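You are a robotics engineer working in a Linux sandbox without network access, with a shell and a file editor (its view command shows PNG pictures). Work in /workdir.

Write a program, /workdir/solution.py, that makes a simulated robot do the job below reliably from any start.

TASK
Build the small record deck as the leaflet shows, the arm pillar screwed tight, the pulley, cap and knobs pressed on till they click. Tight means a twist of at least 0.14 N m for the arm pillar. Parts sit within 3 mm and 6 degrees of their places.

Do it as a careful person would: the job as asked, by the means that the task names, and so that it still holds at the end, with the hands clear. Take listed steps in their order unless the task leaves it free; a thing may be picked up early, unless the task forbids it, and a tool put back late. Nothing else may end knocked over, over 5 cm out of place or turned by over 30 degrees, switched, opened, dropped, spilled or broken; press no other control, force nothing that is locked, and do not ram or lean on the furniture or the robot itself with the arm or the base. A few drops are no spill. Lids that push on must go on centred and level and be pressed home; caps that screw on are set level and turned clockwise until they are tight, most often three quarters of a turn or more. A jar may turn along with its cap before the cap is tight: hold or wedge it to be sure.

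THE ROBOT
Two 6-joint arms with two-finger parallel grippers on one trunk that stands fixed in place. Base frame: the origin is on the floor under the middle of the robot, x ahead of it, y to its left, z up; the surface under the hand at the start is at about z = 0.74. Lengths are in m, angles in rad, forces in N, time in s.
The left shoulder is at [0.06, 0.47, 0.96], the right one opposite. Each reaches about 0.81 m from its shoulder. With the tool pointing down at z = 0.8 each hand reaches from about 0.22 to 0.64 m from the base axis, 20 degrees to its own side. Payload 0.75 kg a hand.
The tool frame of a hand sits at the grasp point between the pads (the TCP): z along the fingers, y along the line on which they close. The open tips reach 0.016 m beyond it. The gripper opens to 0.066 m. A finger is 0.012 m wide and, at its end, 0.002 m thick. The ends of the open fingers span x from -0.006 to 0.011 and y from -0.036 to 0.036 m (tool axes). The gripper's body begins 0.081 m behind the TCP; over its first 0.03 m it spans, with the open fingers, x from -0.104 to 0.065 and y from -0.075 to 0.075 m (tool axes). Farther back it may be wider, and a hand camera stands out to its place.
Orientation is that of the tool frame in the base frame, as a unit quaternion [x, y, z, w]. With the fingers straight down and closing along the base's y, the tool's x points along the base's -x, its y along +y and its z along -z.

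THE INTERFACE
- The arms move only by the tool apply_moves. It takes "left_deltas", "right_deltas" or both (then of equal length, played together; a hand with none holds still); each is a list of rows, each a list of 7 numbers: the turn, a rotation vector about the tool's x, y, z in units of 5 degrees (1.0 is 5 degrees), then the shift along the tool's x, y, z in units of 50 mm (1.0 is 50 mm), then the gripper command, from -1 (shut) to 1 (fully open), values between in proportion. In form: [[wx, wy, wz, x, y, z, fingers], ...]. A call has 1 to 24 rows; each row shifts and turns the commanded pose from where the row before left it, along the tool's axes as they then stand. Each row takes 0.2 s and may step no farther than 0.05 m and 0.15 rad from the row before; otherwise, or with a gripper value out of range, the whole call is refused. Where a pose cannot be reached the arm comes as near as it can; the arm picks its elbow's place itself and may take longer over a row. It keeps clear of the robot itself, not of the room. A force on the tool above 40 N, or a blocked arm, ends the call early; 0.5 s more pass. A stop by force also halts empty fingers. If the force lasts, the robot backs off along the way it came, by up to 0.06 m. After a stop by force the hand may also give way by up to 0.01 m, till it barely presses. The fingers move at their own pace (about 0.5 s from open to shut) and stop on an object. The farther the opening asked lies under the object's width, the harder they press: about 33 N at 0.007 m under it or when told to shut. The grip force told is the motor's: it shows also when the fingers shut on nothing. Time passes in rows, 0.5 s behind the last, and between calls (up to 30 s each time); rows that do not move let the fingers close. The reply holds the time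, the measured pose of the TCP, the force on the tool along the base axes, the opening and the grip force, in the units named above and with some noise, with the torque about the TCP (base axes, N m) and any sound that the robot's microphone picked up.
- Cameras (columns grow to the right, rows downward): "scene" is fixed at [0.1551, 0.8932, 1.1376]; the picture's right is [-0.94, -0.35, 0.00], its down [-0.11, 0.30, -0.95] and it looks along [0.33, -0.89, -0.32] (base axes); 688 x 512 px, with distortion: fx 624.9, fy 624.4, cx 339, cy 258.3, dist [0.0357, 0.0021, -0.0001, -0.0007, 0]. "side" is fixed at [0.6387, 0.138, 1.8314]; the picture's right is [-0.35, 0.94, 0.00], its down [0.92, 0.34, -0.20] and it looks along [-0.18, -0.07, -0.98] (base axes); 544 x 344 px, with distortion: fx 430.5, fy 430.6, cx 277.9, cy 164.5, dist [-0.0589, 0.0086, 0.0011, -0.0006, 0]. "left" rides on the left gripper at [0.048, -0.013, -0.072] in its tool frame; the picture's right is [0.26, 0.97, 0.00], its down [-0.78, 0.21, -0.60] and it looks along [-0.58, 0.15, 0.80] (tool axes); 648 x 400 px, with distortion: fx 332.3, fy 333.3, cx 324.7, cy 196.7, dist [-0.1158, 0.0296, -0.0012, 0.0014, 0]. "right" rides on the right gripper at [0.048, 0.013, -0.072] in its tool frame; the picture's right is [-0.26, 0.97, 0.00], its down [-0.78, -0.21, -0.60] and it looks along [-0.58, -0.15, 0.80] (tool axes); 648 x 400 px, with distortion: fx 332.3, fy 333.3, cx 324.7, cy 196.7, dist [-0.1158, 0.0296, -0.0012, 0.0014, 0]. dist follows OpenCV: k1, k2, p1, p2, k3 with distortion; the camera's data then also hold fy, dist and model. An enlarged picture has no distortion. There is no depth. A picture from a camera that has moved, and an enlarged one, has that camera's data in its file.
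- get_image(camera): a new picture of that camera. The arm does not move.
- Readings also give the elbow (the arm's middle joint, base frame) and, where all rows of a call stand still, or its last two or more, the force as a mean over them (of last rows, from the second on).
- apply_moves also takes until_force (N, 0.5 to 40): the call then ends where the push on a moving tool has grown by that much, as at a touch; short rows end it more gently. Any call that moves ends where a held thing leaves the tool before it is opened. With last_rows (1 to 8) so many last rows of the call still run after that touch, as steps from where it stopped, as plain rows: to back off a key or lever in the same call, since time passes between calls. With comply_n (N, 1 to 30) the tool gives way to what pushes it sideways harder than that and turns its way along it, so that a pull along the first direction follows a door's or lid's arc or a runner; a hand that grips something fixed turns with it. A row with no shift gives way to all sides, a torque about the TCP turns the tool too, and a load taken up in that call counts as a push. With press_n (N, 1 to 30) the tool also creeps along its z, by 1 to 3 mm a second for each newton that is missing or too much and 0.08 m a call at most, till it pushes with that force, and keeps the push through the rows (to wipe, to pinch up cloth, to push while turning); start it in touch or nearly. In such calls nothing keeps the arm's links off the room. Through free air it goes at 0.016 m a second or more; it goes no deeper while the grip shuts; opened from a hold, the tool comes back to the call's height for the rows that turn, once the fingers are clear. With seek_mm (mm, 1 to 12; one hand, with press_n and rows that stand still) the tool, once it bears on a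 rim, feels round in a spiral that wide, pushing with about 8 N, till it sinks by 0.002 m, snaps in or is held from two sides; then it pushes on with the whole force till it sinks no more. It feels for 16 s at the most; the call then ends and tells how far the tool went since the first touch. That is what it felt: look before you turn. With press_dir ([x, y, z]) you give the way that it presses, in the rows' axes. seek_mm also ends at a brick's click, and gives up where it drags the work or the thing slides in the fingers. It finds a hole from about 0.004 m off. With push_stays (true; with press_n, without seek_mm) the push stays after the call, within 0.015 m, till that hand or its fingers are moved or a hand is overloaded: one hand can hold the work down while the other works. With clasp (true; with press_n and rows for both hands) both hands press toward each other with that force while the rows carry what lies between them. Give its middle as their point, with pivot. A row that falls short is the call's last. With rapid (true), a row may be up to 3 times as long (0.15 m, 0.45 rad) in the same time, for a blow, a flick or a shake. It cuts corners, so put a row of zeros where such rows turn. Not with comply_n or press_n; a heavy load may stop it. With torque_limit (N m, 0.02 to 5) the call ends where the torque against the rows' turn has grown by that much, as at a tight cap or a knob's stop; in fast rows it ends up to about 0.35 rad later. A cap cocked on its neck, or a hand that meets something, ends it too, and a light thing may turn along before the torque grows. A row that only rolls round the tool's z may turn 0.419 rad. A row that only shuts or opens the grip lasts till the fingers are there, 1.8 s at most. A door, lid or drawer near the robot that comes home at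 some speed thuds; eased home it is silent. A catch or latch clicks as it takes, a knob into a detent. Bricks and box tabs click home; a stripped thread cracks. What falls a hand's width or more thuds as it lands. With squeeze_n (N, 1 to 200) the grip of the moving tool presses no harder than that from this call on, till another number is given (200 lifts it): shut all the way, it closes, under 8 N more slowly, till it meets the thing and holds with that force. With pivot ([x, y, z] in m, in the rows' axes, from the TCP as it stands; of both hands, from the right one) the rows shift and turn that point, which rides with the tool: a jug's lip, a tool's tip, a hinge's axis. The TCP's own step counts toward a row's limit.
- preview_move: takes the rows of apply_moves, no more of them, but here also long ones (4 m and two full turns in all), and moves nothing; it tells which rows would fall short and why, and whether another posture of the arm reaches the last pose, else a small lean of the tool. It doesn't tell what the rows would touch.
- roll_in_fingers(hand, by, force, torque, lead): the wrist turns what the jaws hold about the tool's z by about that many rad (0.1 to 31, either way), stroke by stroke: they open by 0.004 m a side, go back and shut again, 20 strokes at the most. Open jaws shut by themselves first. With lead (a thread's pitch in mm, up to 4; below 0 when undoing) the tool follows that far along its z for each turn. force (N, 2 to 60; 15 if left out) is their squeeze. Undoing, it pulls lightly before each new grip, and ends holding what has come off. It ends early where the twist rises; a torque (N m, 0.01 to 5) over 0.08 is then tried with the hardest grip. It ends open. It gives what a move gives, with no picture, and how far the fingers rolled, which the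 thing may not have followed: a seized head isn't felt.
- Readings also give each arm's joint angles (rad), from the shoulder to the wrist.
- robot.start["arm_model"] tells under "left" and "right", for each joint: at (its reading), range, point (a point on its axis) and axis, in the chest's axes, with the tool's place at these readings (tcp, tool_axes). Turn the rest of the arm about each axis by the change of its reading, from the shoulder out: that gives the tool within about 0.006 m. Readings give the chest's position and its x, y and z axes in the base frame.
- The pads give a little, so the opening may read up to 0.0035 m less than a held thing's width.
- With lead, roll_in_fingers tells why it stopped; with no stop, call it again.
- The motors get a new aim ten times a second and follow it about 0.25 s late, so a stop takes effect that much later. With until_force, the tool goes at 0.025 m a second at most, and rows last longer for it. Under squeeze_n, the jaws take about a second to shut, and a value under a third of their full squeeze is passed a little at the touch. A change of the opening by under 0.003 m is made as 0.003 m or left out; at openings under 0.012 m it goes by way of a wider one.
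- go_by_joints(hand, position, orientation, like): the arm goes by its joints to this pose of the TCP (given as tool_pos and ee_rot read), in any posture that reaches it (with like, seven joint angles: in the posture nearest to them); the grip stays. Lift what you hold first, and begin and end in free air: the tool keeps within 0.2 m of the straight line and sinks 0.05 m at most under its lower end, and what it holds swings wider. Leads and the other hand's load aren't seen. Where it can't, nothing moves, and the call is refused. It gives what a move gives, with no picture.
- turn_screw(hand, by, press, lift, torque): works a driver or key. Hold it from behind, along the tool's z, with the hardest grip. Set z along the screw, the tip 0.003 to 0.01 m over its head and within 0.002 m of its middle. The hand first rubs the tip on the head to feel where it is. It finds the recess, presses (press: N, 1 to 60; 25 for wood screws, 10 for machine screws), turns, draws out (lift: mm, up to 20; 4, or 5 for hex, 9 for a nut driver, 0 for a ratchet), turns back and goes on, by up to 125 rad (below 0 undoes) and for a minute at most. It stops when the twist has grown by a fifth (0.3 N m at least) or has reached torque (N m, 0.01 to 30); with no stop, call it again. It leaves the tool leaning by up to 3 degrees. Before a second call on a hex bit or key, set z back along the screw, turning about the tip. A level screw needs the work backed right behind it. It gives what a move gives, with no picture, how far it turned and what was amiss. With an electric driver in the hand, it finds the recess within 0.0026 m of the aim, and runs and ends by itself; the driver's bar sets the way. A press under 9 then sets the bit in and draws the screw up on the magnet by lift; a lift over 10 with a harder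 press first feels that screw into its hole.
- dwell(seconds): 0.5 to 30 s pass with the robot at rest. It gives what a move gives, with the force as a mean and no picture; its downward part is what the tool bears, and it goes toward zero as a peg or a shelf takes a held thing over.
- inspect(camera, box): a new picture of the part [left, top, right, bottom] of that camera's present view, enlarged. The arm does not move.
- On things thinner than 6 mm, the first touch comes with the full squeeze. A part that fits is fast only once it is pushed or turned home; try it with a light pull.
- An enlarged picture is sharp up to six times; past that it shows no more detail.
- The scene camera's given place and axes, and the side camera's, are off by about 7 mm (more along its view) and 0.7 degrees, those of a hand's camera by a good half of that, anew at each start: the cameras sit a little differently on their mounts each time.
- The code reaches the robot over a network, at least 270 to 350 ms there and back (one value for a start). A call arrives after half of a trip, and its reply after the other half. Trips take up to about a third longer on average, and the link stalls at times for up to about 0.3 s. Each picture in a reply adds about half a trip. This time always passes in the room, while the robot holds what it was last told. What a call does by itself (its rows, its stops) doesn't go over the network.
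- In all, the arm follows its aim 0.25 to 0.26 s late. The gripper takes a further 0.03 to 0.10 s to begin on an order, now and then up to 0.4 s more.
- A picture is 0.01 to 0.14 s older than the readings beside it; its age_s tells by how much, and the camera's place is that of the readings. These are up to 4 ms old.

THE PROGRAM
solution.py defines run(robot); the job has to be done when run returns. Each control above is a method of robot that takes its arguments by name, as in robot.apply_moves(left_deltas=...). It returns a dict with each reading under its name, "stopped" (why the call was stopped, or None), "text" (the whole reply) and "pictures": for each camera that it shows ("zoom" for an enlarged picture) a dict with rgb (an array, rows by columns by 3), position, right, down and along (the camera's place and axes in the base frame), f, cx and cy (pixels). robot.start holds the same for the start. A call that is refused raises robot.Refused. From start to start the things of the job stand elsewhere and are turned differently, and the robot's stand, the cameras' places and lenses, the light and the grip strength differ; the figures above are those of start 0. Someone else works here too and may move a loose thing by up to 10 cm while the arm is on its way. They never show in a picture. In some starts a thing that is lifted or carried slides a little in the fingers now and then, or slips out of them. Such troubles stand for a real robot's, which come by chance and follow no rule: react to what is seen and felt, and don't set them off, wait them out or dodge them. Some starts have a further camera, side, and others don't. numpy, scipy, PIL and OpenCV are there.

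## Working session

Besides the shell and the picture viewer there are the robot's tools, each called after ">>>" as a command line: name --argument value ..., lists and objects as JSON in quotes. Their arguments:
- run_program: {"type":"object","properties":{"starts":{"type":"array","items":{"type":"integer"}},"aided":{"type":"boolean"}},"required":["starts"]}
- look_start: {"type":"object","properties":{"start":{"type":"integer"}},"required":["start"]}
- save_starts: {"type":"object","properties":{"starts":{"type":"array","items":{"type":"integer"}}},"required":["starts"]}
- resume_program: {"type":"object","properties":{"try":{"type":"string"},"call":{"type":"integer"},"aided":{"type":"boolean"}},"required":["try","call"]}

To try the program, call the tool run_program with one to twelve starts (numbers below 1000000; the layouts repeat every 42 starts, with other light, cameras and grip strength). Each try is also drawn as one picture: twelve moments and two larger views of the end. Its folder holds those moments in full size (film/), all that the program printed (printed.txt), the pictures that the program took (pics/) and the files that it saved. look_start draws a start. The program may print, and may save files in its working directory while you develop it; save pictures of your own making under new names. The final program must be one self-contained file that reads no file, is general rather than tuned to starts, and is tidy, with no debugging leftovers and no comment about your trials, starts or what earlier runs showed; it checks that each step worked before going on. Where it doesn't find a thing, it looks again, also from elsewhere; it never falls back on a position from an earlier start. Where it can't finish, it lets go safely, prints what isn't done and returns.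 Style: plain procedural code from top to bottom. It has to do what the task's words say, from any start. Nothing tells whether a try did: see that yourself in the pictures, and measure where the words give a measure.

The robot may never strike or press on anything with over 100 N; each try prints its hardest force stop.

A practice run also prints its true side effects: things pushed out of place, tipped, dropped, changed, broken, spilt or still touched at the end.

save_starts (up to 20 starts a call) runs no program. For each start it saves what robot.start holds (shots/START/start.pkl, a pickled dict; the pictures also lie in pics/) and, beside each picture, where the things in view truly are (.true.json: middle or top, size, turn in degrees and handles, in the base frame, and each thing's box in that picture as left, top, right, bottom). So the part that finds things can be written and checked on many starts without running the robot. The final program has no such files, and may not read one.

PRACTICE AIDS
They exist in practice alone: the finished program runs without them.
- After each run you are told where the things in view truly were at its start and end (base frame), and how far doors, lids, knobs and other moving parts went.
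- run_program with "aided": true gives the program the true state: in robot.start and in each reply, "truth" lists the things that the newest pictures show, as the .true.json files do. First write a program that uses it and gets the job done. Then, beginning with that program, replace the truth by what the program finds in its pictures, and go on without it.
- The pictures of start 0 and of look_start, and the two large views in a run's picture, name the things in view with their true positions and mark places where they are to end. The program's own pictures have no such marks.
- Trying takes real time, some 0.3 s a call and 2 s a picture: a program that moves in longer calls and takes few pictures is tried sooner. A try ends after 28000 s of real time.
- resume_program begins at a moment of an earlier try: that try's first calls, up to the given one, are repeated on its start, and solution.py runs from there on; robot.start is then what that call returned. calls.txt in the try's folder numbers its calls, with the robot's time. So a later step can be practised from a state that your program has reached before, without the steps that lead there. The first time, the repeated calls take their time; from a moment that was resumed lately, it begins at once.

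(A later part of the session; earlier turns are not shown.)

```bash
cd /workdir; cat src/d_arms.py src/e_room.py src/f_motion.py
```

```text
# ---------------------------------------------------------------- the arms' geometry and its errors
# Joint vectors are (waist, shoulder, elbow, forearm roll, wrist pitch, wrist roll), signed as the right arm reads them.

SHOULDERS = {"left": np.array([0.06, 0.47, 0.96]), "right": np.array([0.06, -0.47, 0.96])}
JOINT_SIGNS = {"left": np.array([-1, 1, 1, -1, 1, -1]), "right": np.ones(6)}
UPPER_ARM, FOREARM, HAND = np.array([0.05955, 0, 0.3]), 0.3, 0.1998
TOOL_AXES = np.array([[0, 0, 1], [0, 1, 0], [-1, 0, 0]])
# Usable ranges: they leave out the stretched elbow and the straight wrist.
JOINT_LOW, JOINT_HIGH = np.array([-1.7, -1.2, 0.45, -2.4, 0.3, -2.9]), np.array([1.7, 1.17, 2.85, 2.4, 1.95, 2.9])

# The calibration holds, for each arm, six joint offsets, five joints' give under gravity and a twist of the tool;
# then the plinth's x, y, z and heading. These are the spreads before anything is seen.
ARM_SPREADS = np.r_[0.03, 0.015, 0.015, 0.06, 0.06, 0.08, [0.006] * 5, [1.5 * MM] * 3, [0.3 * DEG] * 3]
PLINTH_SPREADS = np.array([0.03, 0.03, 0.003, 0.2])
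PLINTH_STATE = slice(2 * len(ARM_SPREADS), None)
TABLE_HEIGHT = 0.74

S = SimpleNamespace()  # All that is known of the robot and the job.


class Setback(Exception):
    """Something did not go as intended; the step is tried again."""


def chain(arm, q):
    """The tool's pose, and the joints' axes and points, at these joint angles."""
    waist = rot(EZ * q[0])
    upper = waist @ rot(EY * q[1])
    fore = upper @ rot(EY * (q[2] - np.pi / 2))
    wrist = fore @ rot(EX * q[3]) @ rot(EY * q[4])
    elbow_at = arm.shoulder + upper @ UPPER_ARM
    wrist_at = elbow_at + fore[:, 0] * FOREARM
    tool = frame(wrist_at + wrist[:, 0] * HAND, wrist @ rot(EX * q[5]) @ TOOL_AXES)
    axes = np.array([EZ, waist[:, 1], waist[:, 1], fore[:, 0], wrist[:, 1], wrist[:, 0]])
    return tool, axes, np.array([arm.shoulder] * 2 + [elbow_at] + [wrist_at] * 3)


def joints_for(arm, T):
    """The joint angles for one tool pose or a stack of them; a pose too far away gives a stretched elbow."""
    wrist = T[..., :3, 3] - T[..., :3, 2] * HAND - arm.shoulder
    waist, out = np.arctan2(wrist[..., 1], wrist[..., 0]), np.hypot(wrist[..., 0], wrist[..., 1])
    span, upper = np.hypot(out, wrist[..., 2]), norm(UPPER_ARM)
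    rise = np.arctan2(wrist[..., 2], out) + np.arccos(
        np.clip((upper ** 2 + span ** 2 - FOREARM ** 2) / (2 * upper * span), -1, 1))
    slope = np.arctan2(wrist[..., 2] - upper * np.sin(rise), out - upper * np.cos(rise))
    shoulder = np.arctan2(UPPER_ARM[2], UPPER_ARM[0]) - rise
    along = np.stack([np.cos(waist) * np.cos(slope), np.sin(waist) * np.cos(slope), np.sin(slope)], -1)
    across = np.stack([-np.sin(waist), np.cos(waist), 0 * waist], -1)
    M = np.stack([along, across, np.cross(along, across)], -2) @ T[..., :3, :3] @ TOOL_AXES.T
    return np.stack([waist, shoulder, np.pi / 2 - slope - shoulder, np.arctan2(M[..., 1, 0], -M[..., 2, 0]),
                     np.arccos(np.clip(M[..., 0, 0], -1, 1)), np.arctan2(M[..., 0, 1], M[..., 0, 2])], -1)


def joints_at(arm, T, near):
    """Sharpens coarsely read joint angles with a pose that was read beside them."""
    tool, axes, points = chain(arm, near)
    weights = np.r_[[1 / (0.05 * MM)] * 3, [1 / 0.001] * 3]
    slopes = np.c_[np.cross(axes, tool[:3, 3] - points), axes].T * weights[:, None]
    return near + np.linalg.solve(slopes.T @ slopes + np.eye(6) / 0.001 ** 2,
                                  slopes.T @ (twist_between(tool, T) * weights))


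def gravity_levers(arm, q):
    """The load of gravity on each joint but the waist, as a share of the usual."""
    tool, axes, points = chain(arm, q)
    lever = carry(tool, (-0.015, 0, -0.11)) - points
    return (lever[:, 0] * axes[:, 1] - lever[:, 1] * axes[:, 0])[1:] / (0.4, 0.3, 0.06, 0.06, 0.015)


def joint_errors(arm, q, calibration):
    own = calibration[arm.state]
    return own[:6] + np.r_[0, own[6:11] * gravity_levers(arm, q)]


def tool_error(arm, calibration):
    return nudged(np.eye(4), calibration[arm.state][11:])


def true_tool(arm, q=None, calibration=None):
    """Where the tool really is when the joints read q."""
    q = arm.q if q is None else q
    calibration = S.calibration if calibration is None else calibration
    return chain(arm, q + joint_errors(arm, q, calibration))[0] @ tool_error(arm, calibration)


def reading_for(arm, T):
    """What the joints must read for the tool really to be at T."""
    q = joints_for(arm, T @ inv(tool_error(arm, S.calibration)))
    return q - joint_errors(arm, q - S.calibration[arm.state][:6], S.calibration)


def within_reach(arm, T, margin=0.0):
    q = joints_for(arm, T) - S.calibration[arm.state][:6]
    return ((q > JOINT_LOW + margin) & (q < JOINT_HIGH - margin)).all(-1)


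def plinth_pose(calibration=None):
    x, y, z, turn = (S.calibration if calibration is None else calibration)[PLINTH_STATE]
    return frame((x, y, z), rot(EZ * turn))


# ---------------------------------------------------------------- free space
# The room is a map of heights on a millimetre grid, in three versions with growing margins round the things.

EXACT, TIGHT, ROOMY = 0, 1, 2
MAP_CORNER, MAP_SIZE = np.array([-0.1, -0.9]), (1100, 1800)


def cells(points):
    return np.round((points[..., :2] - MAP_CORNER) / MM).astype(np.int32)


def raise_ground(ground, corners):
    spots = cv2.convexHull(np.ascontiguousarray(cells(corners)[:, ::-1]))[:, 0]
    low, high = np.clip(spots.min(0), 0, None), np.clip(spots.max(0) + 1, 0, None)
    patch = ground[low[1]:high[1], low[0]:high[0]]
    if patch.size:
        np.maximum(patch, cv2.fillConvexPoly(np.zeros_like(patch), spots - low, float(corners[:, 2].max())), out=patch)


def bodies(without=()):
    """The shapes and poses of all that is known to stand on the table."""
    fixed = [] if S.board is None else [(BOARD, S.board), (HOLDERS, S.board), (SHAPES["plinth"], plinth_pose())]
    return fixed + [(part.shape, pose_of(part)) for part in S.parts
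                    if part.pose is not None and not any(part is other for other in without)]


def pose_of(part):
    """A mounted part's pose is kept in the plinth's frame."""
    return plinth_pose() @ part.pose if part.mounted else part.pose


def ground_map(things):
    """Heights of the table, the robot's stand, the leaflet behind the board and the given things."""
    ground = np.full(MAP_SIZE, TABLE_HEIGHT, np.float32)
    raise_ground(ground, np.array([(x, y, 0.85) for x in (-0.1, 0.185) for y in (-0.9, 0.9)]))
    for shoulder in SHOULDERS.values():
        raise_ground(ground, shoulder + np.array([(x, y, 0.04) for x in (-0.1, 0.1) for y in (-0.1, 0.1)]))
    if S.board is None:
        raise_ground(ground, np.array([(x, y, 0.85) for x in (0.2, 0.8) for y in (-0.7, 0.7)]))
    board = frame((0.44, 0, TABLE_HEIGHT + BOARD_THICKNESS), rot(EZ * -np.pi / 2)) if S.board is None else S.board
    for back in np.arange(0, 0.16, 0.008):
        raise_ground(ground, carry(board, [(x, y, 1.8 * back - 0.008) for x in (-0.3, 0.3) for y in (0.195 + back, 0.6)]))
    for shape, T in things:
        for solid in shape.solids:
            raise_ground(ground, carry(T, solid.corners))
    discs = [cv2.getStructuringElement(cv2.MORPH_ELLIPSE, (n, n)) for n in (5, 17)]
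    return np.array([ground, cv2.dilate(ground, discs[0]), cv2.dilate(ground, discs[1]) + 4 * MM])


def fixed_ground():
    """Heights of the table, the board, the tone arm's pedestal and the plinth, drawn in a little at their edges."""
    ground = np.full(MAP_SIZE, S.board[2, 3] - BOARD_THICKNESS, np.float32)
    raise_ground(ground, carry(S.board, BOARD.corners))
    raise_ground(ground, carry(S.board, HOLDERS.solids[0].corners))
    raise_ground(ground, carry(plinth_pose(), SHAPES["plinth"].solids[0].corners))
    return cv2.erode(ground, np.ones((5, 5)))


def height_at(ground, points):
    spots = np.clip(cells(points), 0, np.array(MAP_SIZE) - 1)
    return ground[spots[..., 0], spots[..., 1]]


def skin(shape, spacing):
    """Points on the surfaces of a shape's solids, about `spacing` apart."""
    points = []
    for solid in shape.solids:
        for a, b, c in solid.corners[ConvexHull(solid.corners).simplices]:
            n = int(max(norm(a - b), norm(b - c), norm(c - a)) / spacing * 1.5) + 1
            i, j = np.triu_indices(n + 1)
            points.append(a + np.outer(j / n, b - a) + np.outer(i / n, c - b))
    points = np.vstack(points)
    points = points[np.argsort(-np.linalg.norm(points - points.mean(0), axis=1))]
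    return points[np.unique(np.round(points / spacing), axis=0, return_index=True)[1]]


BODY_SKIN = skin(GRIPPER_BODY, 14 * MM)
FINGER_SKIN = np.r_[[p for p in skin(fingers(0), 3.5 * MM) if p[2] > -12 * MM],
                    [p for p in skin(fingers(0), 9 * MM) if p[2] <= -12 * MM]]


def hand_points(gap):
    """Points on the gripper, and for each the least map that it must clear: the exact one near the finger tips."""
    points = np.r_[FINGER_SKIN + np.outer(np.sign(FINGER_SKIN[:, 1]), EY * gap / 2), BODY_SKIN]
    return points, np.where(points[:, 2] < -25 * MM, TIGHT, EXACT)


def clearance(ground, T, points, maps):
    """The least height of the points over the ground, for one pose or a stack of them."""
    placed = points @ np.swapaxes(T[..., :3, :3], -1, -2) + T[..., None, :3, 3]
    spots = np.clip(cells(placed), 0, np.array(MAP_SIZE) - 1)
    return (placed[..., 2] - ground[maps, spots[..., 0], spots[..., 1]]).min(-1)


# ---------------------------------------------------------------- moving
# Friction keeps each joint anywhere in a band round its command. An arm's `lag` is how far each joint reads
# above its command while it turns upward; turning downward it reads a band's width higher.

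FRICTION_BAND = np.array([6, 44, 14, 4, 7, 6]) * 0.001
USUAL_LAG = np.array([-2.5, 8, -3, -2, -3, -2.5]) * 0.001
JOINT_STIFFNESS = np.array([140, 265, 227, 75, 75, 25])  # N m for each radian that a joint is held off its command.
FULL_GAP = 0.066
PARKED = np.array([0, -0.45, 1.75, 0, 1.5, 0])


def take_reading(reading):
    S.reading = reading
    S.clicks += any(word in line for line in reading.get("text", "").splitlines() if "heard" in line
                    for word in ("snap", "click"))
    for arm in S.arms:
        arm.q = joints_at(arm, read_tool(arm), np.delete(reading[arm.name + "_joint angles"], 2) * JOINT_SIGNS[arm.name])
        arm.gap = reading[arm.name + "_finger_gap"]
    return reading


def read_tool(arm):
    return frame(S.reading[arm.name + "_tool_pos"], Rotation.from_quat(S.reading[arm.name + "_ee_rot"]).as_matrix())


def force_on(arm):
    return np.array(S.reading[arm.name + "_ft_force"])


def strain_for(arm, force, point):
    """How far the command must lie beyond the joints for this point of the tool to press with this force."""
    tool, axes, points = chain(arm, arm.q)
    return np.cross(axes, carry(tool, point) - points) @ force / JOINT_STIFFNESS


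def guess_command(arm):
    """Infers the command from the readings, after a call that has set it to the measured pose."""
    bearing = strain_for(arm, -EZ * np.clip(force_on(arm)[2] - 3, 0, 8), np.zeros(3))
    arm.aim = arm.q + bearing - arm.lag - FRICTION_BAND * (0.5, 0, 0.5, 0.5, 0.5, 0.5)


def send_rows(arm, rows, **options):
    rows = [[float(value) for value in row] + [float(2 * arm.opening / FULL_GAP - 1)] for row in rows]
    return take_reading(S.robot.apply_moves(**{arm.name + "_deltas": rows}, **options))


def interrupted():
    return bool(S.reading["stopped"]) or "out of reach" in S.reading["text"]


def command(arm, aims, **options):
    """Commands these joint angles, a row each; false if the call was cut short."""
    rows = []
    for aim in aims:
        step = inv(chain(arm, arm.aim)[0]) @ chain(arm, aim)[0]
        parts = int(max(norm(step[:3, 3]) / 0.045, norm(rotvec(step[:3, :3])) / 0.14)) + 1
        poses = [chain(arm, q)[0] for q in np.linspace(arm.aim, aim, parts + 1)]
        steps = [inv(a) @ b for a, b in zip(poses, poses[1:])]
        rows += [np.r_[rotvec(s[:3, :3]) / (5 * DEG), s[:3, 3] / 0.05] for s in steps]
        arm.aim = aim
    for first in range(0, len(rows), 24):
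        send_rows(arm, rows[first:first + 24], **options)
        if interrupted():
            guess_command(arm)
            return False
    return True


def learn_lag(arm, way, gain):
    """Updates the lag of the joints that have just turned this way (1, -1 or 0 for each)."""
    strain = arm.q - arm.aim
    edge = strain - FRICTION_BAND * (way < 0)
    arm.lag = np.clip(arm.lag + gain * (way != 0) * (edge - arm.lag), strain - FRICTION_BAND, strain)


def follow(arm, path, free=True, **options):
    """Leads the joints through these readings, taking up the friction band wherever one turns back."""
    start = arm.q
    lag, aims, last = np.clip(start - arm.aim, arm.lag, arm.lag + FRICTION_BAND), [], start
    way = np.zeros(6)
    for q in path:
        moving = np.abs(q - last) > 0.0004
        way, last = np.where(moving, np.sign(q - last), way), np.where(moving, q, last)
        aims.append(q - np.where(way > 0, arm.lag, np.where(way < 0, arm.lag + FRICTION_BAND, lag)))
    if not command(arm, aims, **options):
        return False
    if free:
        learn_lag(arm, way * (np.abs(path - start).max(0) > 0.002), 0.85)
    return True


def paced(arm, path, stride):
    """The path cut into rows of about this length, with shorter ones at both ends."""
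    poses = [chain(arm, q)[0] for q in path]
    steps = [twist_between(a, b) for a, b in zip(poses, poses[1:])]
    run = np.r_[0, np.cumsum([max(norm(s[:3]), 0.25 * norm(s[3:])) + 1e-9 for s in steps])]
    count = int(run[-1] / stride) + 1
    strides = np.r_[0.4, np.ones(count), 0.4, 0.12, 0.04] if run[-1] > 2 * MM else np.ones(1)
    marks = np.cumsum(strides) / strides.sum() * run[-1]
    return np.array([np.interp(marks, run, joint) for joint in np.transpose(path)]).T


def straight_path(arm, T):
    here = true_tool(arm)
    step = twist_between(here, T)
    return [arm.q] + [reading_for(arm, nudged(here, step * share)) for share in np.linspace(0, 1, 9)[1:]]


def glide(arm, T, stride=0.012, free=True, **options):
    """Takes the tool to T on a straight line; false if the call was cut short."""
    path = np.array(straight_path(arm, T))
    if ((path[-1] < JOINT_LOW - 0.12) | (path[-1] > JOINT_HIGH + 0.06)).any() or np.abs(np.diff(path, axis=0)).max() > 0.5:
        raise Setback("a pose is out of the arm's reach")
    return follow(arm, paced(arm, path, stride), free, **options)


CUBE = np.stack(np.meshgrid(*[np.linspace(-1, 1, 21)] * 3), -1).reshape(-1, 3)


def nudge(arm, point, shift, way, free=True, **options):
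    """Shifts a point that rides with the tool by a few millimetres, most exactly across `way`.

    Small turns are followed unevenly, so the command is only shifted: as far as it takes with the joints' friction."""
    tool, axes, points = chain(arm, arm.q)
    per_shift = np.linalg.inv(np.c_[np.cross(axes, tool[:3, 3] - points), axes].T)[:, :3]
    lever, weights = np.cross(axes, carry(tool, point) - points), np.eye(3) - 0.7 * np.outer(way, way)
    best = shift
    for span in (7 * MM, 0.8 * MM):
        tries = best + span * CUBE
        strain = arm.q - arm.aim - tries @ per_shift.T
        turns = np.clip(strain, arm.lag, arm.lag + FRICTION_BAND) - strain
        pick = ((((turns @ lever - shift) @ weights) ** 2).sum(1) + 0.01 * ((tries - shift) ** 2).sum(1)).argmin()
        best, turn = tries[pick], turns[pick]
    aimed = chain(arm, arm.aim)[0]
    arm.aim = joints_for(arm, shifted(aimed, best))
    send_rows(arm, [np.r_[0, 0, 0, best @ aimed[:3, :3] / 0.1]] * 2, **options)
    if interrupted():
        guess_command(arm)
        return False
    if free:
        learn_lag(arm, np.sign(turn) * (np.abs(turn) > 0.0005), 0.5)
    return True


def must(done):
    if not done:
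        raise Setback("the arm was stopped")


def miss_of(arm, T, point, way):
    """How far the point lies from where it would with the tool at T: across `way`, and short along it."""
    miss = carry(T, point) - carry(true_tool(arm), point)
    return miss - way * (miss @ way), float(miss @ way)


def close_in(arm, T, point, way, gap, tolerance):
    """Creeps along `way` toward the tool pose T, no nearer than the gap, till the point is in line with its place."""
    for _ in range(7):
        across, short = miss_of(arm, T, point, way)
        note('close', None, None, [], np.r_[across, short - gap] * 1000)
        if norm(across) < tolerance and short < gap + 3.5 * MM:
            return
        step = np.clip(short - gap, 0, max(2 * MM, short - gap - 3 * MM)) - np.clip(gap - short - 2 * MM, 0, None)
        must(nudge(arm, point, 0.85 * across + way * step, way))


def lean(arm, force, point):
    """Makes a point of the tool press on what it touches with this force; false if the call was cut short."""
    strain = strain_for(arm, force, point)
    edge = np.clip(strain / 0.01, -1, 1) * (0.5, 1, 1, 0, 0, 0)
    return command(arm, np.linspace(arm.aim, arm.q + strain - arm.lag - FRICTION_BAND * (1 - edge) / 2, 4)[1:])


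def set_fingers(arm, opening):
    arm.opening = float(np.clip(opening, 0, FULL_GAP))
    send_rows(arm, np.zeros((2, 6)))


def way_up(arm, q, ground, points):
    """Joint readings that lead straight up from q till these points on the tool are well clear of everything."""
    path, T = [q], true_tool(arm, q)
    while len(path) < 10 and clearance(ground, T, points, ROOMY) < 0.012 and within_reach(arm, shifted(T, EZ * 0.008), -0.05):
        T = shifted(T, EZ * 0.008)
        path.append(reading_for(arm, T))


def travel(arm, goal):
    """Swings the joints to these readings, in an arch high enough to clear everything."""
    points = hand_points(max(arm.gap, arm.opening))[0]
    if arm.held:
        points = np.r_[points, carry(arm.grasp, arm.held.skin)]
    ground = ground_map(bodies())
    up, down = way_up(arm, arm.q, ground, points), way_up(arm, goal, ground, points)[::-1]
    if norm(true_tool(arm, goal)[:2, 3] - true_tool(arm)[:2, 3]) < 0.004 and np.abs(goal - arm.q).max() < 0.15:
        up, down = up[:1], down[-1:]
    share = np.linspace(0, 1, 61)[:, None]
    arch = np.minimum(1, 7 * np.minimum(share, 1 - share)) * np.array([0, -1, 0, 0, 0, 0])
    across = np.clip(1.2 * share - 0.1, 0, 1)
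    best = None
    for height in np.arange(0, 0.65, 0.05):
        path = up[-1] + (across if height else share) * (down[0] - up[-1]) + height * arch
        tools = np.array([true_tool(arm, q) for q in path])
        free = clearance(ground, tools, points, ROOMY)
        ends = [free[end] - 0.004 + 0.5 * np.linalg.norm(tools[:, :3, 3] - tools[end, :3, 3], axis=1) for end in (0, -1)]
        lack = (np.minimum(0.012, np.minimum(*ends)) - free).max()
        if best is None or lack < best[0]:
            best = (lack, path)
        if lack <= 0:
            break
    path = np.r_[paced(arm, up, 0.012)[:-2], paced(arm, np.r_[best[1], down], 0.022 if arm.held else 0.032)]
    if not follow(arm, path):
        raise Setback("the arm was stopped on its way")


def park(arm):
    if np.abs(arm.q - PARKED).max() > 0.1:
        travel(arm, PARKED)


def go(arm, T):
    """Takes the tool to T through free space, with the other arm out of the way."""
    for other in S.arms:
        if other is not arm:
            park(other)
    travel(arm, reading_for(arm, T))
```

```bash
cd /workdir; cat src/g_looking.py src/h_parts.py
```

```text
# ---------------------------------------------------------------- looking and calibrating

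SIGHT_SLOPE = 27 * DEG  # The middle of what the fingers leave free, as an angle from the tool's axis.
CALIBRATION_VIEWS = ((0.3, 0, 0.6, 0), (0.27, -0.9, 0.5, 0.35), (0.24, -1.7, 0.3, 0.3), (0.22, 0, 0.95, 0),
                     (0.26, 0.9, 0.5, -0.35), (0.24, 1.7, 0.3, -0.3), (0.2, 0, 0.55, 0))
VIEW_SPREADS = np.r_[[0.3 * MM] * 3, [0.12 * DEG] * 3]


def tool_turned(azimuth, tilt, lean=0.0):
    """The tool's axes with the fingers tilted from straight down toward the azimuth and leant sideways."""
    return rot(EZ * azimuth) @ rot(-EY * tilt) @ rot(EX * lean) @ np.diag([-1.0, 1, -1])


def outlook(arm, tool):
    """What the hand's camera would have before it with the tool at this pose."""
    view = SimpleNamespace(**vars(arm.lens), arm=arm, pan=np.eye(4), carried=[(fingers(arm.gap), np.eye(4))])
    view.carried += [(arm.held.shape, arm.grasp)] if arm.held else []
    place_view(view, tool)
    return view


def shot(arm, points=None):
    """A picture from a hand's camera: its whole view, or an enlarged part round these points."""
    view = outlook(arm, true_tool(arm))
    if points is None:
        picture = S.robot.get_image(camera=arm.name)["pictures"][arm.name]
        arm.q = joints_at(arm, given_camera(picture) @ inv(arm.given_mount), arm.q)
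    else:
        pixels, size = project(view, points)[0], np.array(view.rgb.shape[1::-1])
        half = size / 2 * np.clip((np.ptp(pixels, axis=0) / size).max() * 1.1 + 0.03, 0.25, 0.95)
        middle = np.clip((pixels.min(0) + pixels.max(0)) / 2, half, size - half)
        box = [int(value) for value in np.r_[middle - half, middle + half]]
        picture = S.robot.inspect(camera=arm.name, box=box)["pictures"]["zoom"]
        camera = chain(arm, arm.q)[0] @ arm.given_mount
        arm.q = joints_at(arm, frame(picture["position"], camera[:3, :3]) @ inv(arm.given_mount), arm.q)
        view.pan = frame(R=(inv(chain(arm, arm.q)[0] @ arm.given_mount) @ given_camera(picture))[:3, :3])
    view = SimpleNamespace(**{**vars(view), **vars(make_view(picture)), "q": arm.q})
    place_view(view, true_tool(arm))
    return view


def place_view(view, tool):
    view.tool, view.pose = tool, tool @ view.arm.mount @ view.pan
    view.blockers = [(shape, tool @ T) for shape, T in view.carried]


def facing(view, things):
    """The view with these further things hiding what lies behind them."""
    return SimpleNamespace(**{**vars(view), "blockers": view.blockers + things})


def fit_mount(arm, views):
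    """Finds how the camera sits on the hand from its pictures of the open fingers."""
    views = [SimpleNamespace(**{**vars(view), "pose": arm.given_mount, "blockers": []}) for view in views]
    shape, eye = finger_edges(arm.gap), arm.given_mount[:3, 3]
    lever = np.eye(6)
    lever[:3, 3:] = np.cross(eye, np.eye(3))
    prior = lever.T @ stiffness(3 * MM, 0.25 * DEG) @ lever
    fits = [fit_pose(shape, frame(T[:3, 3]), views, prior, np.array([3, 2, 1, 0.7, 0.5, 0.3]) * MM, np.eye(4))
            for view in views for _, T in shift_search(shape, np.eye(4), view, 10 * MM, 0.7 * MM, 2)]
    arm.mount = inv(max(fits, key=lambda fit: fit.score).pose) @ arm.given_mount


def sighting_slopes(arm, q, point):
    """How a thing at this point, seen from the hand, seems to shift and turn with each term of the calibration."""
    tool, axes, points = chain(arm, q + joint_errors(arm, q, S.calibration))
    joints = np.c_[np.cross(axes, point - points), axes].T
    turns = np.c_[np.cross(tool[:3, :3].T, point - tool[:3, 3]), tool[:3, :3].T].T
    slopes = np.zeros((6, len(S.calibration)))
    slopes[:, arm.state] = np.c_[joints, joints[:, 1:] * gravity_levers(arm, q),
                                 np.r_[tool[:3, :3], np.zeros((3, 3))], turns]
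    return slopes


PLINTH_SLOPES = np.c_[np.zeros((6, 2 * len(ARM_SPREADS))), np.eye(6)[:, [0, 1, 2, 5]]]


def view_jitter(view, point):
    """The covariance that play in the joints adds to a pose measured from the hand."""
    lever = np.eye(6)
    lever[:3, 3:] = np.cross(point - view.tool[:3, 3], np.eye(3))
    return lever @ np.diag(VIEW_SPREADS ** 2) @ lever.T


def solve_calibration():
    """Fits the calibration to all sightings of the plinth; odd ones count for little."""
    mean, prior = S.prior[0], np.linalg.inv(S.prior[1])
    for tolerance in (3000, 300, 30, 30):
        information, gradient = prior.copy(), prior @ (mean - S.calibration)
        for seen in S.sightings:
            miss = twist_between(plinth_pose(), true_tool(seen.arm, seen.q) @ seen.in_hand)
            slopes = PLINTH_SLOPES - sighting_slopes(seen.arm, seen.q, plinth_pose()[:3, 3])
            weighted = slopes.T @ seen.weight / (1 + miss @ seen.weight @ miss / tolerance)
            information, gradient = information + weighted @ slopes, gradient + weighted @ miss
        S.doubt = np.linalg.inv(information)
        S.calibration = S.calibration + S.doubt @ gradient


def loosen_plinth(shift, turn):
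    """Allows for the plinth having been moved by about this much since it was last seen."""
    more = np.zeros(len(S.calibration))
    more[PLINTH_STATE] = shift, shift, 0, turn
    S.doubt = (S.doubt + S.doubt.T) / 2 + np.diag(more ** 2)
    S.prior, S.sightings = (S.calibration.copy(), S.doubt), []


def sight_plinth(view, things=()):
    """Fits the plinth in a view, feeds that into the calibration and lays the view where the plinth says it was."""
    shape, expected = SHAPES["plinth"], plinth_pose()
    place_view(view, true_tool(view.arm, view.q))
    slopes, jitter = PLINTH_SLOPES - sighting_slopes(view.arm, view.q, expected[:3, 3]), view_jitter(view, expected[:3, 3])
    spread, clear = slopes @ S.doubt @ slopes.T + jitter, facing(view, list(things))
    fit = fit_near(shape, expected, clear, (spread + spread.T) / 2)
    if S.parts:
        note('plinth', None, fit, [clear], expected)
    if fit.score < 0.42 or fit.count < 60:
        return False
    free = fit_pose(shape, fit.pose, [clear], stiffness(10 * MM, 0.1), [0.3 * MM])
    S.sightings = [seen for seen in S.sightings if seen.rgb is not view.rgb] + [SimpleNamespace(
        arm=view.arm, q=view.q, rgb=view.rgb, in_hand=inv(view.tool) @ free.pose,
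        weight=np.linalg.inv(np.linalg.inv(free.information) + jitter))]
    solve_calibration()
    place_view(view, plinth_pose() @ inv(fit.pose) @ view.tool)
    return True


def fit_near(shape, expected, view, spread):
    """The best fit of a shape whose pose is known to within this covariance, from several starting poses."""
    prior = np.linalg.inv(spread)
    corners = carry(expected, shape.corners) - expected[:3, 3]
    reach = np.sqrt(np.trace(spread[:3, :3]) + np.trace(spread[3:, 3:]) * (corners ** 2).sum(1).mean() / 2)
    starts = [expected]
    if reach > 2.5 * MM:
        draws = np.random.default_rng(0).multivariate_normal(np.zeros(6), spread, int(min(60, reach / (0.6 * MM))))
        found = [hit for draw in draws for hit in shift_search(shape, nudged(expected, draw), view, 2 * reach, 2 * MM)]
        starts += [T for _, T in sorted(found, key=lambda hit: -hit[0])[:6]]
    widths = [w * MM for w in (4, 2.5, 1.5, 1, 0.7, 0.4, 0.3) if w * MM < 1.5 * reach + 0.5 * MM]
    return max((fit_pose(shape, T, [view], prior, widths, expected) for T in starts), key=lambda fit: fit.score)


def search_plinth(view, tilt):
    """The best fit of the plinth wherever it stands in this view, whose axes may be off by about `tilt`."""
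    shape, found = SHAPES["plinth"], []
    height = TABLE_HEIGHT + BOARD_THICKNESS + PLINTH_TOP
    for x in (0.42, 0.48, 0.54):
        for y in (-0.15, -0.05, 0.05):
            for turn in np.arange(0, np.pi, 5 * DEG):
                found += shift_search(shape, frame((x, y, height), rot(EZ * turn)), view, 0.04, 4 * MM)
    widths, prior = np.array([8, 5, 3, 2, 1.2, 0.8, 0.5]) * MM, stiffness(0.03, (tilt, tilt, 0.1))
    fits = []
    for _, T in sorted(found, key=lambda hit: -hit[0])[:20]:
        for turn in (0, np.pi):
            flat = frame(on_level(view, project(view, T[:3, 3])[0], height)[0], rot(EZ * (heading(T[:3, 0]) + turn)))
            fits.append(fit_pose(shape, flat, [view], prior, widths))
    return max(fits, key=lambda fit: fit.score * min(1, fit.count / 200))


def viewpoint(arm, ground, target, distance, turn, slope, lean=0.0):
    """The free tool pose nearest to one that sees the target from this far, with the line of sight this far
    turned from the arm's own heading and sloped from the vertical."""
    outward, options = heading(target - arm.shoulder), []
    sight = np.array([-np.sin(SIGHT_SLOPE), 0, np.cos(SIGHT_SLOPE)])
    for more_turn in (0, -0.4, 0.4, -0.8, 0.8, -1.3, 1.3):
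        for more_slope in np.arange(-0.3, 0.8, 0.1):
            for farther in (0, 0.03, 0.07):
                R = tool_turned(outward + turn + more_turn, slope + more_slope - SIGHT_SLOPE, lean)
                T = frame(target - R @ (arm.mount[:3, 3] + sight * (distance + farther)), R)
                options.append((abs(more_turn) + 2 * abs(more_slope) + 10 * farther, T))
    poses = np.array([T for _, T in sorted(options, key=lambda option: option[0])])
    poses = poses[within_reach(arm, poses, 0.03)]
    poses = poses[clearance(ground, poses, hand_points(FULL_GAP)[0], ROOMY) > 0.012]
    return poses[0] if len(poses) else None


def look_from(arm, T, points=None):
    arm.opening = FULL_GAP
    go(arm, T)
    return shot(arm, points)


def start_up(robot):
    S.robot, S.reading, S.board, S.parts, S.arms = robot, robot.start, None, [], []
    S.random, S.clicks = np.random.default_rng(0), 0
    for n, name in enumerate(("left", "right")):
        arm = SimpleNamespace(name=name, shoulder=SHOULDERS[name], held=None, grasp=None, opening=FULL_GAP,
                              state=slice(n * len(ARM_SPREADS), (n + 1) * len(ARM_SPREADS)))
        arm.lens = make_view(robot.start["pictures"][name])
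        arm.given_mount = arm.mount = inv(read_tool(arm)) @ arm.lens.pose
        S.arms.append(arm)
    S.calibration = np.r_[np.zeros(2 * len(ARM_SPREADS)), 0.48, 0, TABLE_HEIGHT + BOARD_THICKNESS + PLINTH_TOP, 0]
    S.doubt = np.diag(np.r_[ARM_SPREADS, ARM_SPREADS, PLINTH_SPREADS] ** 2)
    loosen_plinth(0, 0)
    take_reading(robot.start)
    for arm in S.arms:
        arm.lag, arm.aim = USUAL_LAG.copy(), arm.q - USUAL_LAG - FRICTION_BAND / 2


def calibrate():
    """Finds the plinth and, from many views of it, how far each arm's readings are off."""
    coarse = search_plinth(make_view(S.robot.start["pictures"]["scene"]), 0.012).pose
    S.calibration[PLINTH_STATE] = coarse[0, 3], coarse[1, 3], S.calibration[PLINTH_STATE][2], heading(coarse[:3, 0])
    loosen_plinth(0, 0)
    views = []
    for arm in S.arms[::-1]:
        poses = [viewpoint(arm, ground_map(bodies()), plinth_pose()[:3, 3], *way) for way in CALIBRATION_VIEWS]
        own = [look_from(arm, T) for T in poses if T is not None]
        fit_mount(arm, own)
        views += own
        for view in own:
            sight_plinth(view)
    for view in views:
        sight_plinth(view)
    return views


def fit_board(views, starts):
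    views = [facing(view, [(SHAPES["plinth"], plinth_pose())]) for view in views]
    prior, widths = stiffness((0.05, 0.05, 0.002), (0.001, 0.001, 0.03)), np.array([16, 10, 6, 3, 1.5, 0.8]) * MM
    S.board = max((fit_pose(BOARD, T, views, prior, widths, spacing=12) for T in starts), key=lambda fit: fit.score).pose


def shown(view, points):
    pixels, depth = project(view, points)
    seen = in_picture(view, pixels) & (depth > 0.02)
    seen[seen] = unblocked(view, points[seen])
    return seen


def survey(points, earlier=()):
    """Takes pictures till, with the earlier ones, they show each of these points from near and from several sides."""
    ground, things, options = ground_map(bodies()), bodies()[2:], []

    def covered(view):
        pixels = project(view, points)[0]
        return shown(facing(view, things), points) & in_picture(view, pixels, 30) & (
            np.linalg.norm(points - view.pose[:3, 3], axis=1) < 0.34)

    for target in points[np.unique(np.round(points[:, :2] / 0.09), axis=0, return_index=True)[1]]:
        for arm in S.arms:
            for turn in (-0.8, 0, 0.8) if norm((target - arm.shoulder)[:2]) < 0.72 else ():
                T = viewpoint(arm, ground, target, 0.23, turn + S.random.uniform(-0.2, 0.2), 0.4)
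                options += [] if T is None else [(arm, T, covered(outlook(arm, T)))]
    counts, chosen = sum((covered(view) for view in earlier), np.zeros(len(points))), []
    while options:
        gains = [(0.3 ** counts)[seen & (counts < 3)].sum() for _, _, seen in options]
        if max(gains) < min(3.0, 0.03 * len(points)):
            break
        chosen.append(options.pop(int(np.argmax(gains))))
        counts += chosen[-1][2]
    views = []
    for arm in sorted(S.arms, key=lambda arm: -np.abs(arm.q - PARKED).max()):
        poses = [T for own, T, _ in chosen if own is arm]
        while poses:
            nearest = np.argmin([np.abs((reading_for(arm, T) - arm.q) * (4, 3, 3, 1, 1, 1)).max() for T in poses])
            views.append(look_from(arm, poses.pop(nearest)))
            sight_plinth(views[-1], things[1:])
    return views


def table_points(middle=None, radius=0.0):
    """Points a little above the ground, on and round the board: all of them, or those near a place."""
    points = carry(S.board, np.mgrid[-450:451:20, -190:191:20, 0:1].reshape(3, -1).T * MM)
    points[:, 2] = height_at(fixed_ground(), points) + 8 * MM
    return points if middle is None else points[np.linalg.norm((points - middle)[:, :2], axis=1) < radius]


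def look_round():
    """Calibrates the arms, finds the board and returns views of all that lies round it."""
    views = calibrate()
    under = shifted(frame(plinth_pose()[:3, 3], rot(EZ * -np.pi / 2)), -EZ * PLINTH_TOP)
    fit_board(views, [shifted(under, (x, y, 0)) for x in (-0.06, -0.02, 0.02, 0.06) for y in (-0.06, -0.02, 0.02, 0.06)])
    views += survey(table_points(), views)
    fit_board(views, [S.board])
    return views


# ---------------------------------------------------------------- the parts, their places and the ways to hold them
# A grip is (middle, closing axis, width) in the part's frame. A grasp is a tool pose in that frame. A stance is a way
# in which the part can lie on level ground.

UPRIGHT, INVERTED, LYING, SIDEWAYS = np.eye(3), rot(EX * np.pi), rot(EX * np.pi / 2), rot(EY * np.pi / 2)
GRASP_TILTS = np.array([0, 10, 18, 25, 32, 38, 42, 45, 48, 54, 65, 78, 90]) * DEG
PAD_POINTS = np.array([(3, 0, 4), (3.3, 0, 8), (3.6, 0, 11)]) * MM
FINGER_ROOM = 12 * MM


def grasps_of(shape, grips):
    grasps = []
    tilts = np.unique(wrap(np.r_[GRASP_TILTS, -GRASP_TILTS, np.pi - GRASP_TILTS, np.pi + GRASP_TILTS]).round(6))
    for middle, closing, width in grips:
        points = hand_points(width * MM + FINGER_ROOM / 2)[0]
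        first = -EY if abs(closing[2]) > 0.5 else -EZ
        for tilt in tilts if closing[2] == 0 else [0]:
            along = rot(closing * tilt) @ first
            R = np.c_[np.cross(closing, along), closing, along]
            for shallow, pad in enumerate(PAD_POINTS):
                T = frame(np.array(middle) * MM - R @ pad, R)
                if not hidden(shape.solids, carry(T, points), T[:3, 3] - 5 * along, -0.7 * MM).any():
                    grasps.append((T, width * MM, 0.06 * shallow ** 1.5))
    poses, widths, costs = (np.array(column) for column in zip(*grasps))
    return SimpleNamespace(poses=poses, widths=widths, costs=costs)


def make_part(name, label, colour, seat, depth, grips, stances, turns=36, two_faced=False, base=None, way=-EZ, mouth=(0, 0, 0),
              fastening=None):
    """`seat` is the part's final pose in the frame of its base (a part's name, or else the plinth). It gets there by
    sliding `depth` millimetres along `way`, `mouth` first. It looks the same after any of `turns` equal turns."""
    shape = SHAPES[name]
    middle = (shape.corners.min(0) + shape.corners.max(0)) / 2
    symmetries = [frame(R=rot(EZ * 2 * np.pi * n / turns)) for n in range(turns)]
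    if two_faced:
        symmetries += [T @ frame(2 * middle, INVERTED) for T in symmetries]
    return SimpleNamespace(
        name=name, label=label, colour=colour, core=max(shape.solids, key=lambda solid: np.ptp(solid.corners, axis=0).prod()),
        shape=shape, middle=middle, skin=skin(shape, (8 if name == "platter" else 5) * MM), seat=seat, depth=depth * MM,
        radius=np.linalg.norm(shape.corners - middle, axis=1).max(), grasps=grasps_of(shape, grips), stances=stances,
        symmetries=np.array(symmetries), round=turns > 4, two_faced=two_faced, base=base, way=way, mouth=np.array(mouth) * MM,
        fastening=fastening, stands=name not in ("spindle", "rest"), mishaps=0, places=None, clicks=0, pose=None, mounted=False,
        fastened=False, done=False, last_seen=None)


def seat_at(place, height=0, R=None):
    return frame((np.array(place) + EZ * height) * MM, R)


def round_grips(height, width, length):
    return [((0, 0, height), EY, width)] + [((0, 0, length / 2), way, length) for way in (EZ, -EZ)]


def both_ways(middle, closing, width):
    return [(middle, closing, width), (middle, -closing, width)]


def list_parts():
    """The parts in the leaflet's order."""
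    any_way = (UPRIGHT, INVERTED, LYING)
    box_ways = (UPRIGHT, SIDEWAYS, SIDEWAYS.T, INVERTED, LYING, LYING.T)
    hub_grips = [grip for turn in (-40, -20, 0, 20, 40) for grip in both_ways((0, 0, 9), rot(EZ * turn * DEG) @ EX, 22)]
    return [
        make_part("pulley", "motor pulley", "brass", seat_at(MOTOR_SHAFT, 1.5), 9.5, round_grips(9, 14, 15), any_way,
                  fastening="click"),
        make_part("idler", "idler wheel", "red", seat_at(IDLER_POST, 3.2), 13, round_grips(7.5, 40, 12), (UPRIGHT, LYING),
                  two_faced=True),
        make_part("spindle", "spindle", "metal", seat_at(BEARING, -22), 22, [((0, 0, 34), EY, 28)], (LYING, UPRIGHT)),
        make_part("platter", "platter", "cork", seat_at(BEARING, 4), 26, [((0, 0, 30), EY, 37)], (UPRIGHT,), mouth=(0, 0, 16)),
        make_part("rest", "arm rest", "cream", seat_at(SOCKET, -13), 13, [((0, 0, 31), EX, 18), ((0, 0, 31), EY, 12)],
                  (LYING, SIDEWAYS, UPRIGHT), turns=2),
        make_part("pillar", "arm pillar", "black", seat_at(STUD, 0.5), 13.5, [((0, 0, 14), EY, 26)], (UPRIGHT, LYING),
                  fastening="screw"),
        make_part("arm", "tone arm", "metal", seat_at(STUD, 24.5), 25, hub_grips, (UPRIGHT,), turns=1),
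        make_part("cap", "pivot cap", "orange", seat_at((0, 0, 16)), 9, round_grips(8, 19, 14), any_way, base="arm",
                  fastening="click"),
        make_part("headshell", "headshell", "black", seat_at((0, -116, -6)), 13, both_ways((0, -3, 14), EX, 16), box_ways,
                  turns=1, base="arm", way=EY, mouth=(0, 15, 14)),
        make_part("counterweight", "counterweight", "metal", seat_at((0, 25.5, 8), R=LYING.T), 23.5,
                  [((0, 0, 0), EY, 24), ((0, 0, 0), EZ, 18)], (LYING, UPRIGHT), two_faced=True, base="arm", way=-EY,
                  mouth=(0, 0, -9)),
        make_part("weight", "record weight", "brass", seat_at((0, 0, 34)), 10, round_grips(9, 40, 16), any_way, base="platter"),
        *[make_part("knob", label, "cream", seat_at(shaft, 2), 10, round_grips(9, 22, 16), any_way, fastening="click")
          for label, shaft in zip(("speed knob", "volume knob"), KNOB_SHAFTS)]]


def part_named(name):
    return next(part for part in S.parts if part.name == name)


def base_pose(part):
    return plinth_pose() if part.base is None else pose_of(part_named(part.base))


def resting(part, R, place):
    """The part's pose when it lies turned like this with its middle over a place on the ground."""
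    return frame(place - np.r_[(R @ part.middle)[:2], (part.shape.corners @ R[2]).min()], R)


def headings(part, stance, count):
    """The stance turned about the vertical, as far as that makes a difference."""
    return [stance] if part.round and abs(stance[2, 2]) > 0.9 else [
        rot(EZ * 2 * np.pi * n / count) @ stance for n in range(count)]
```

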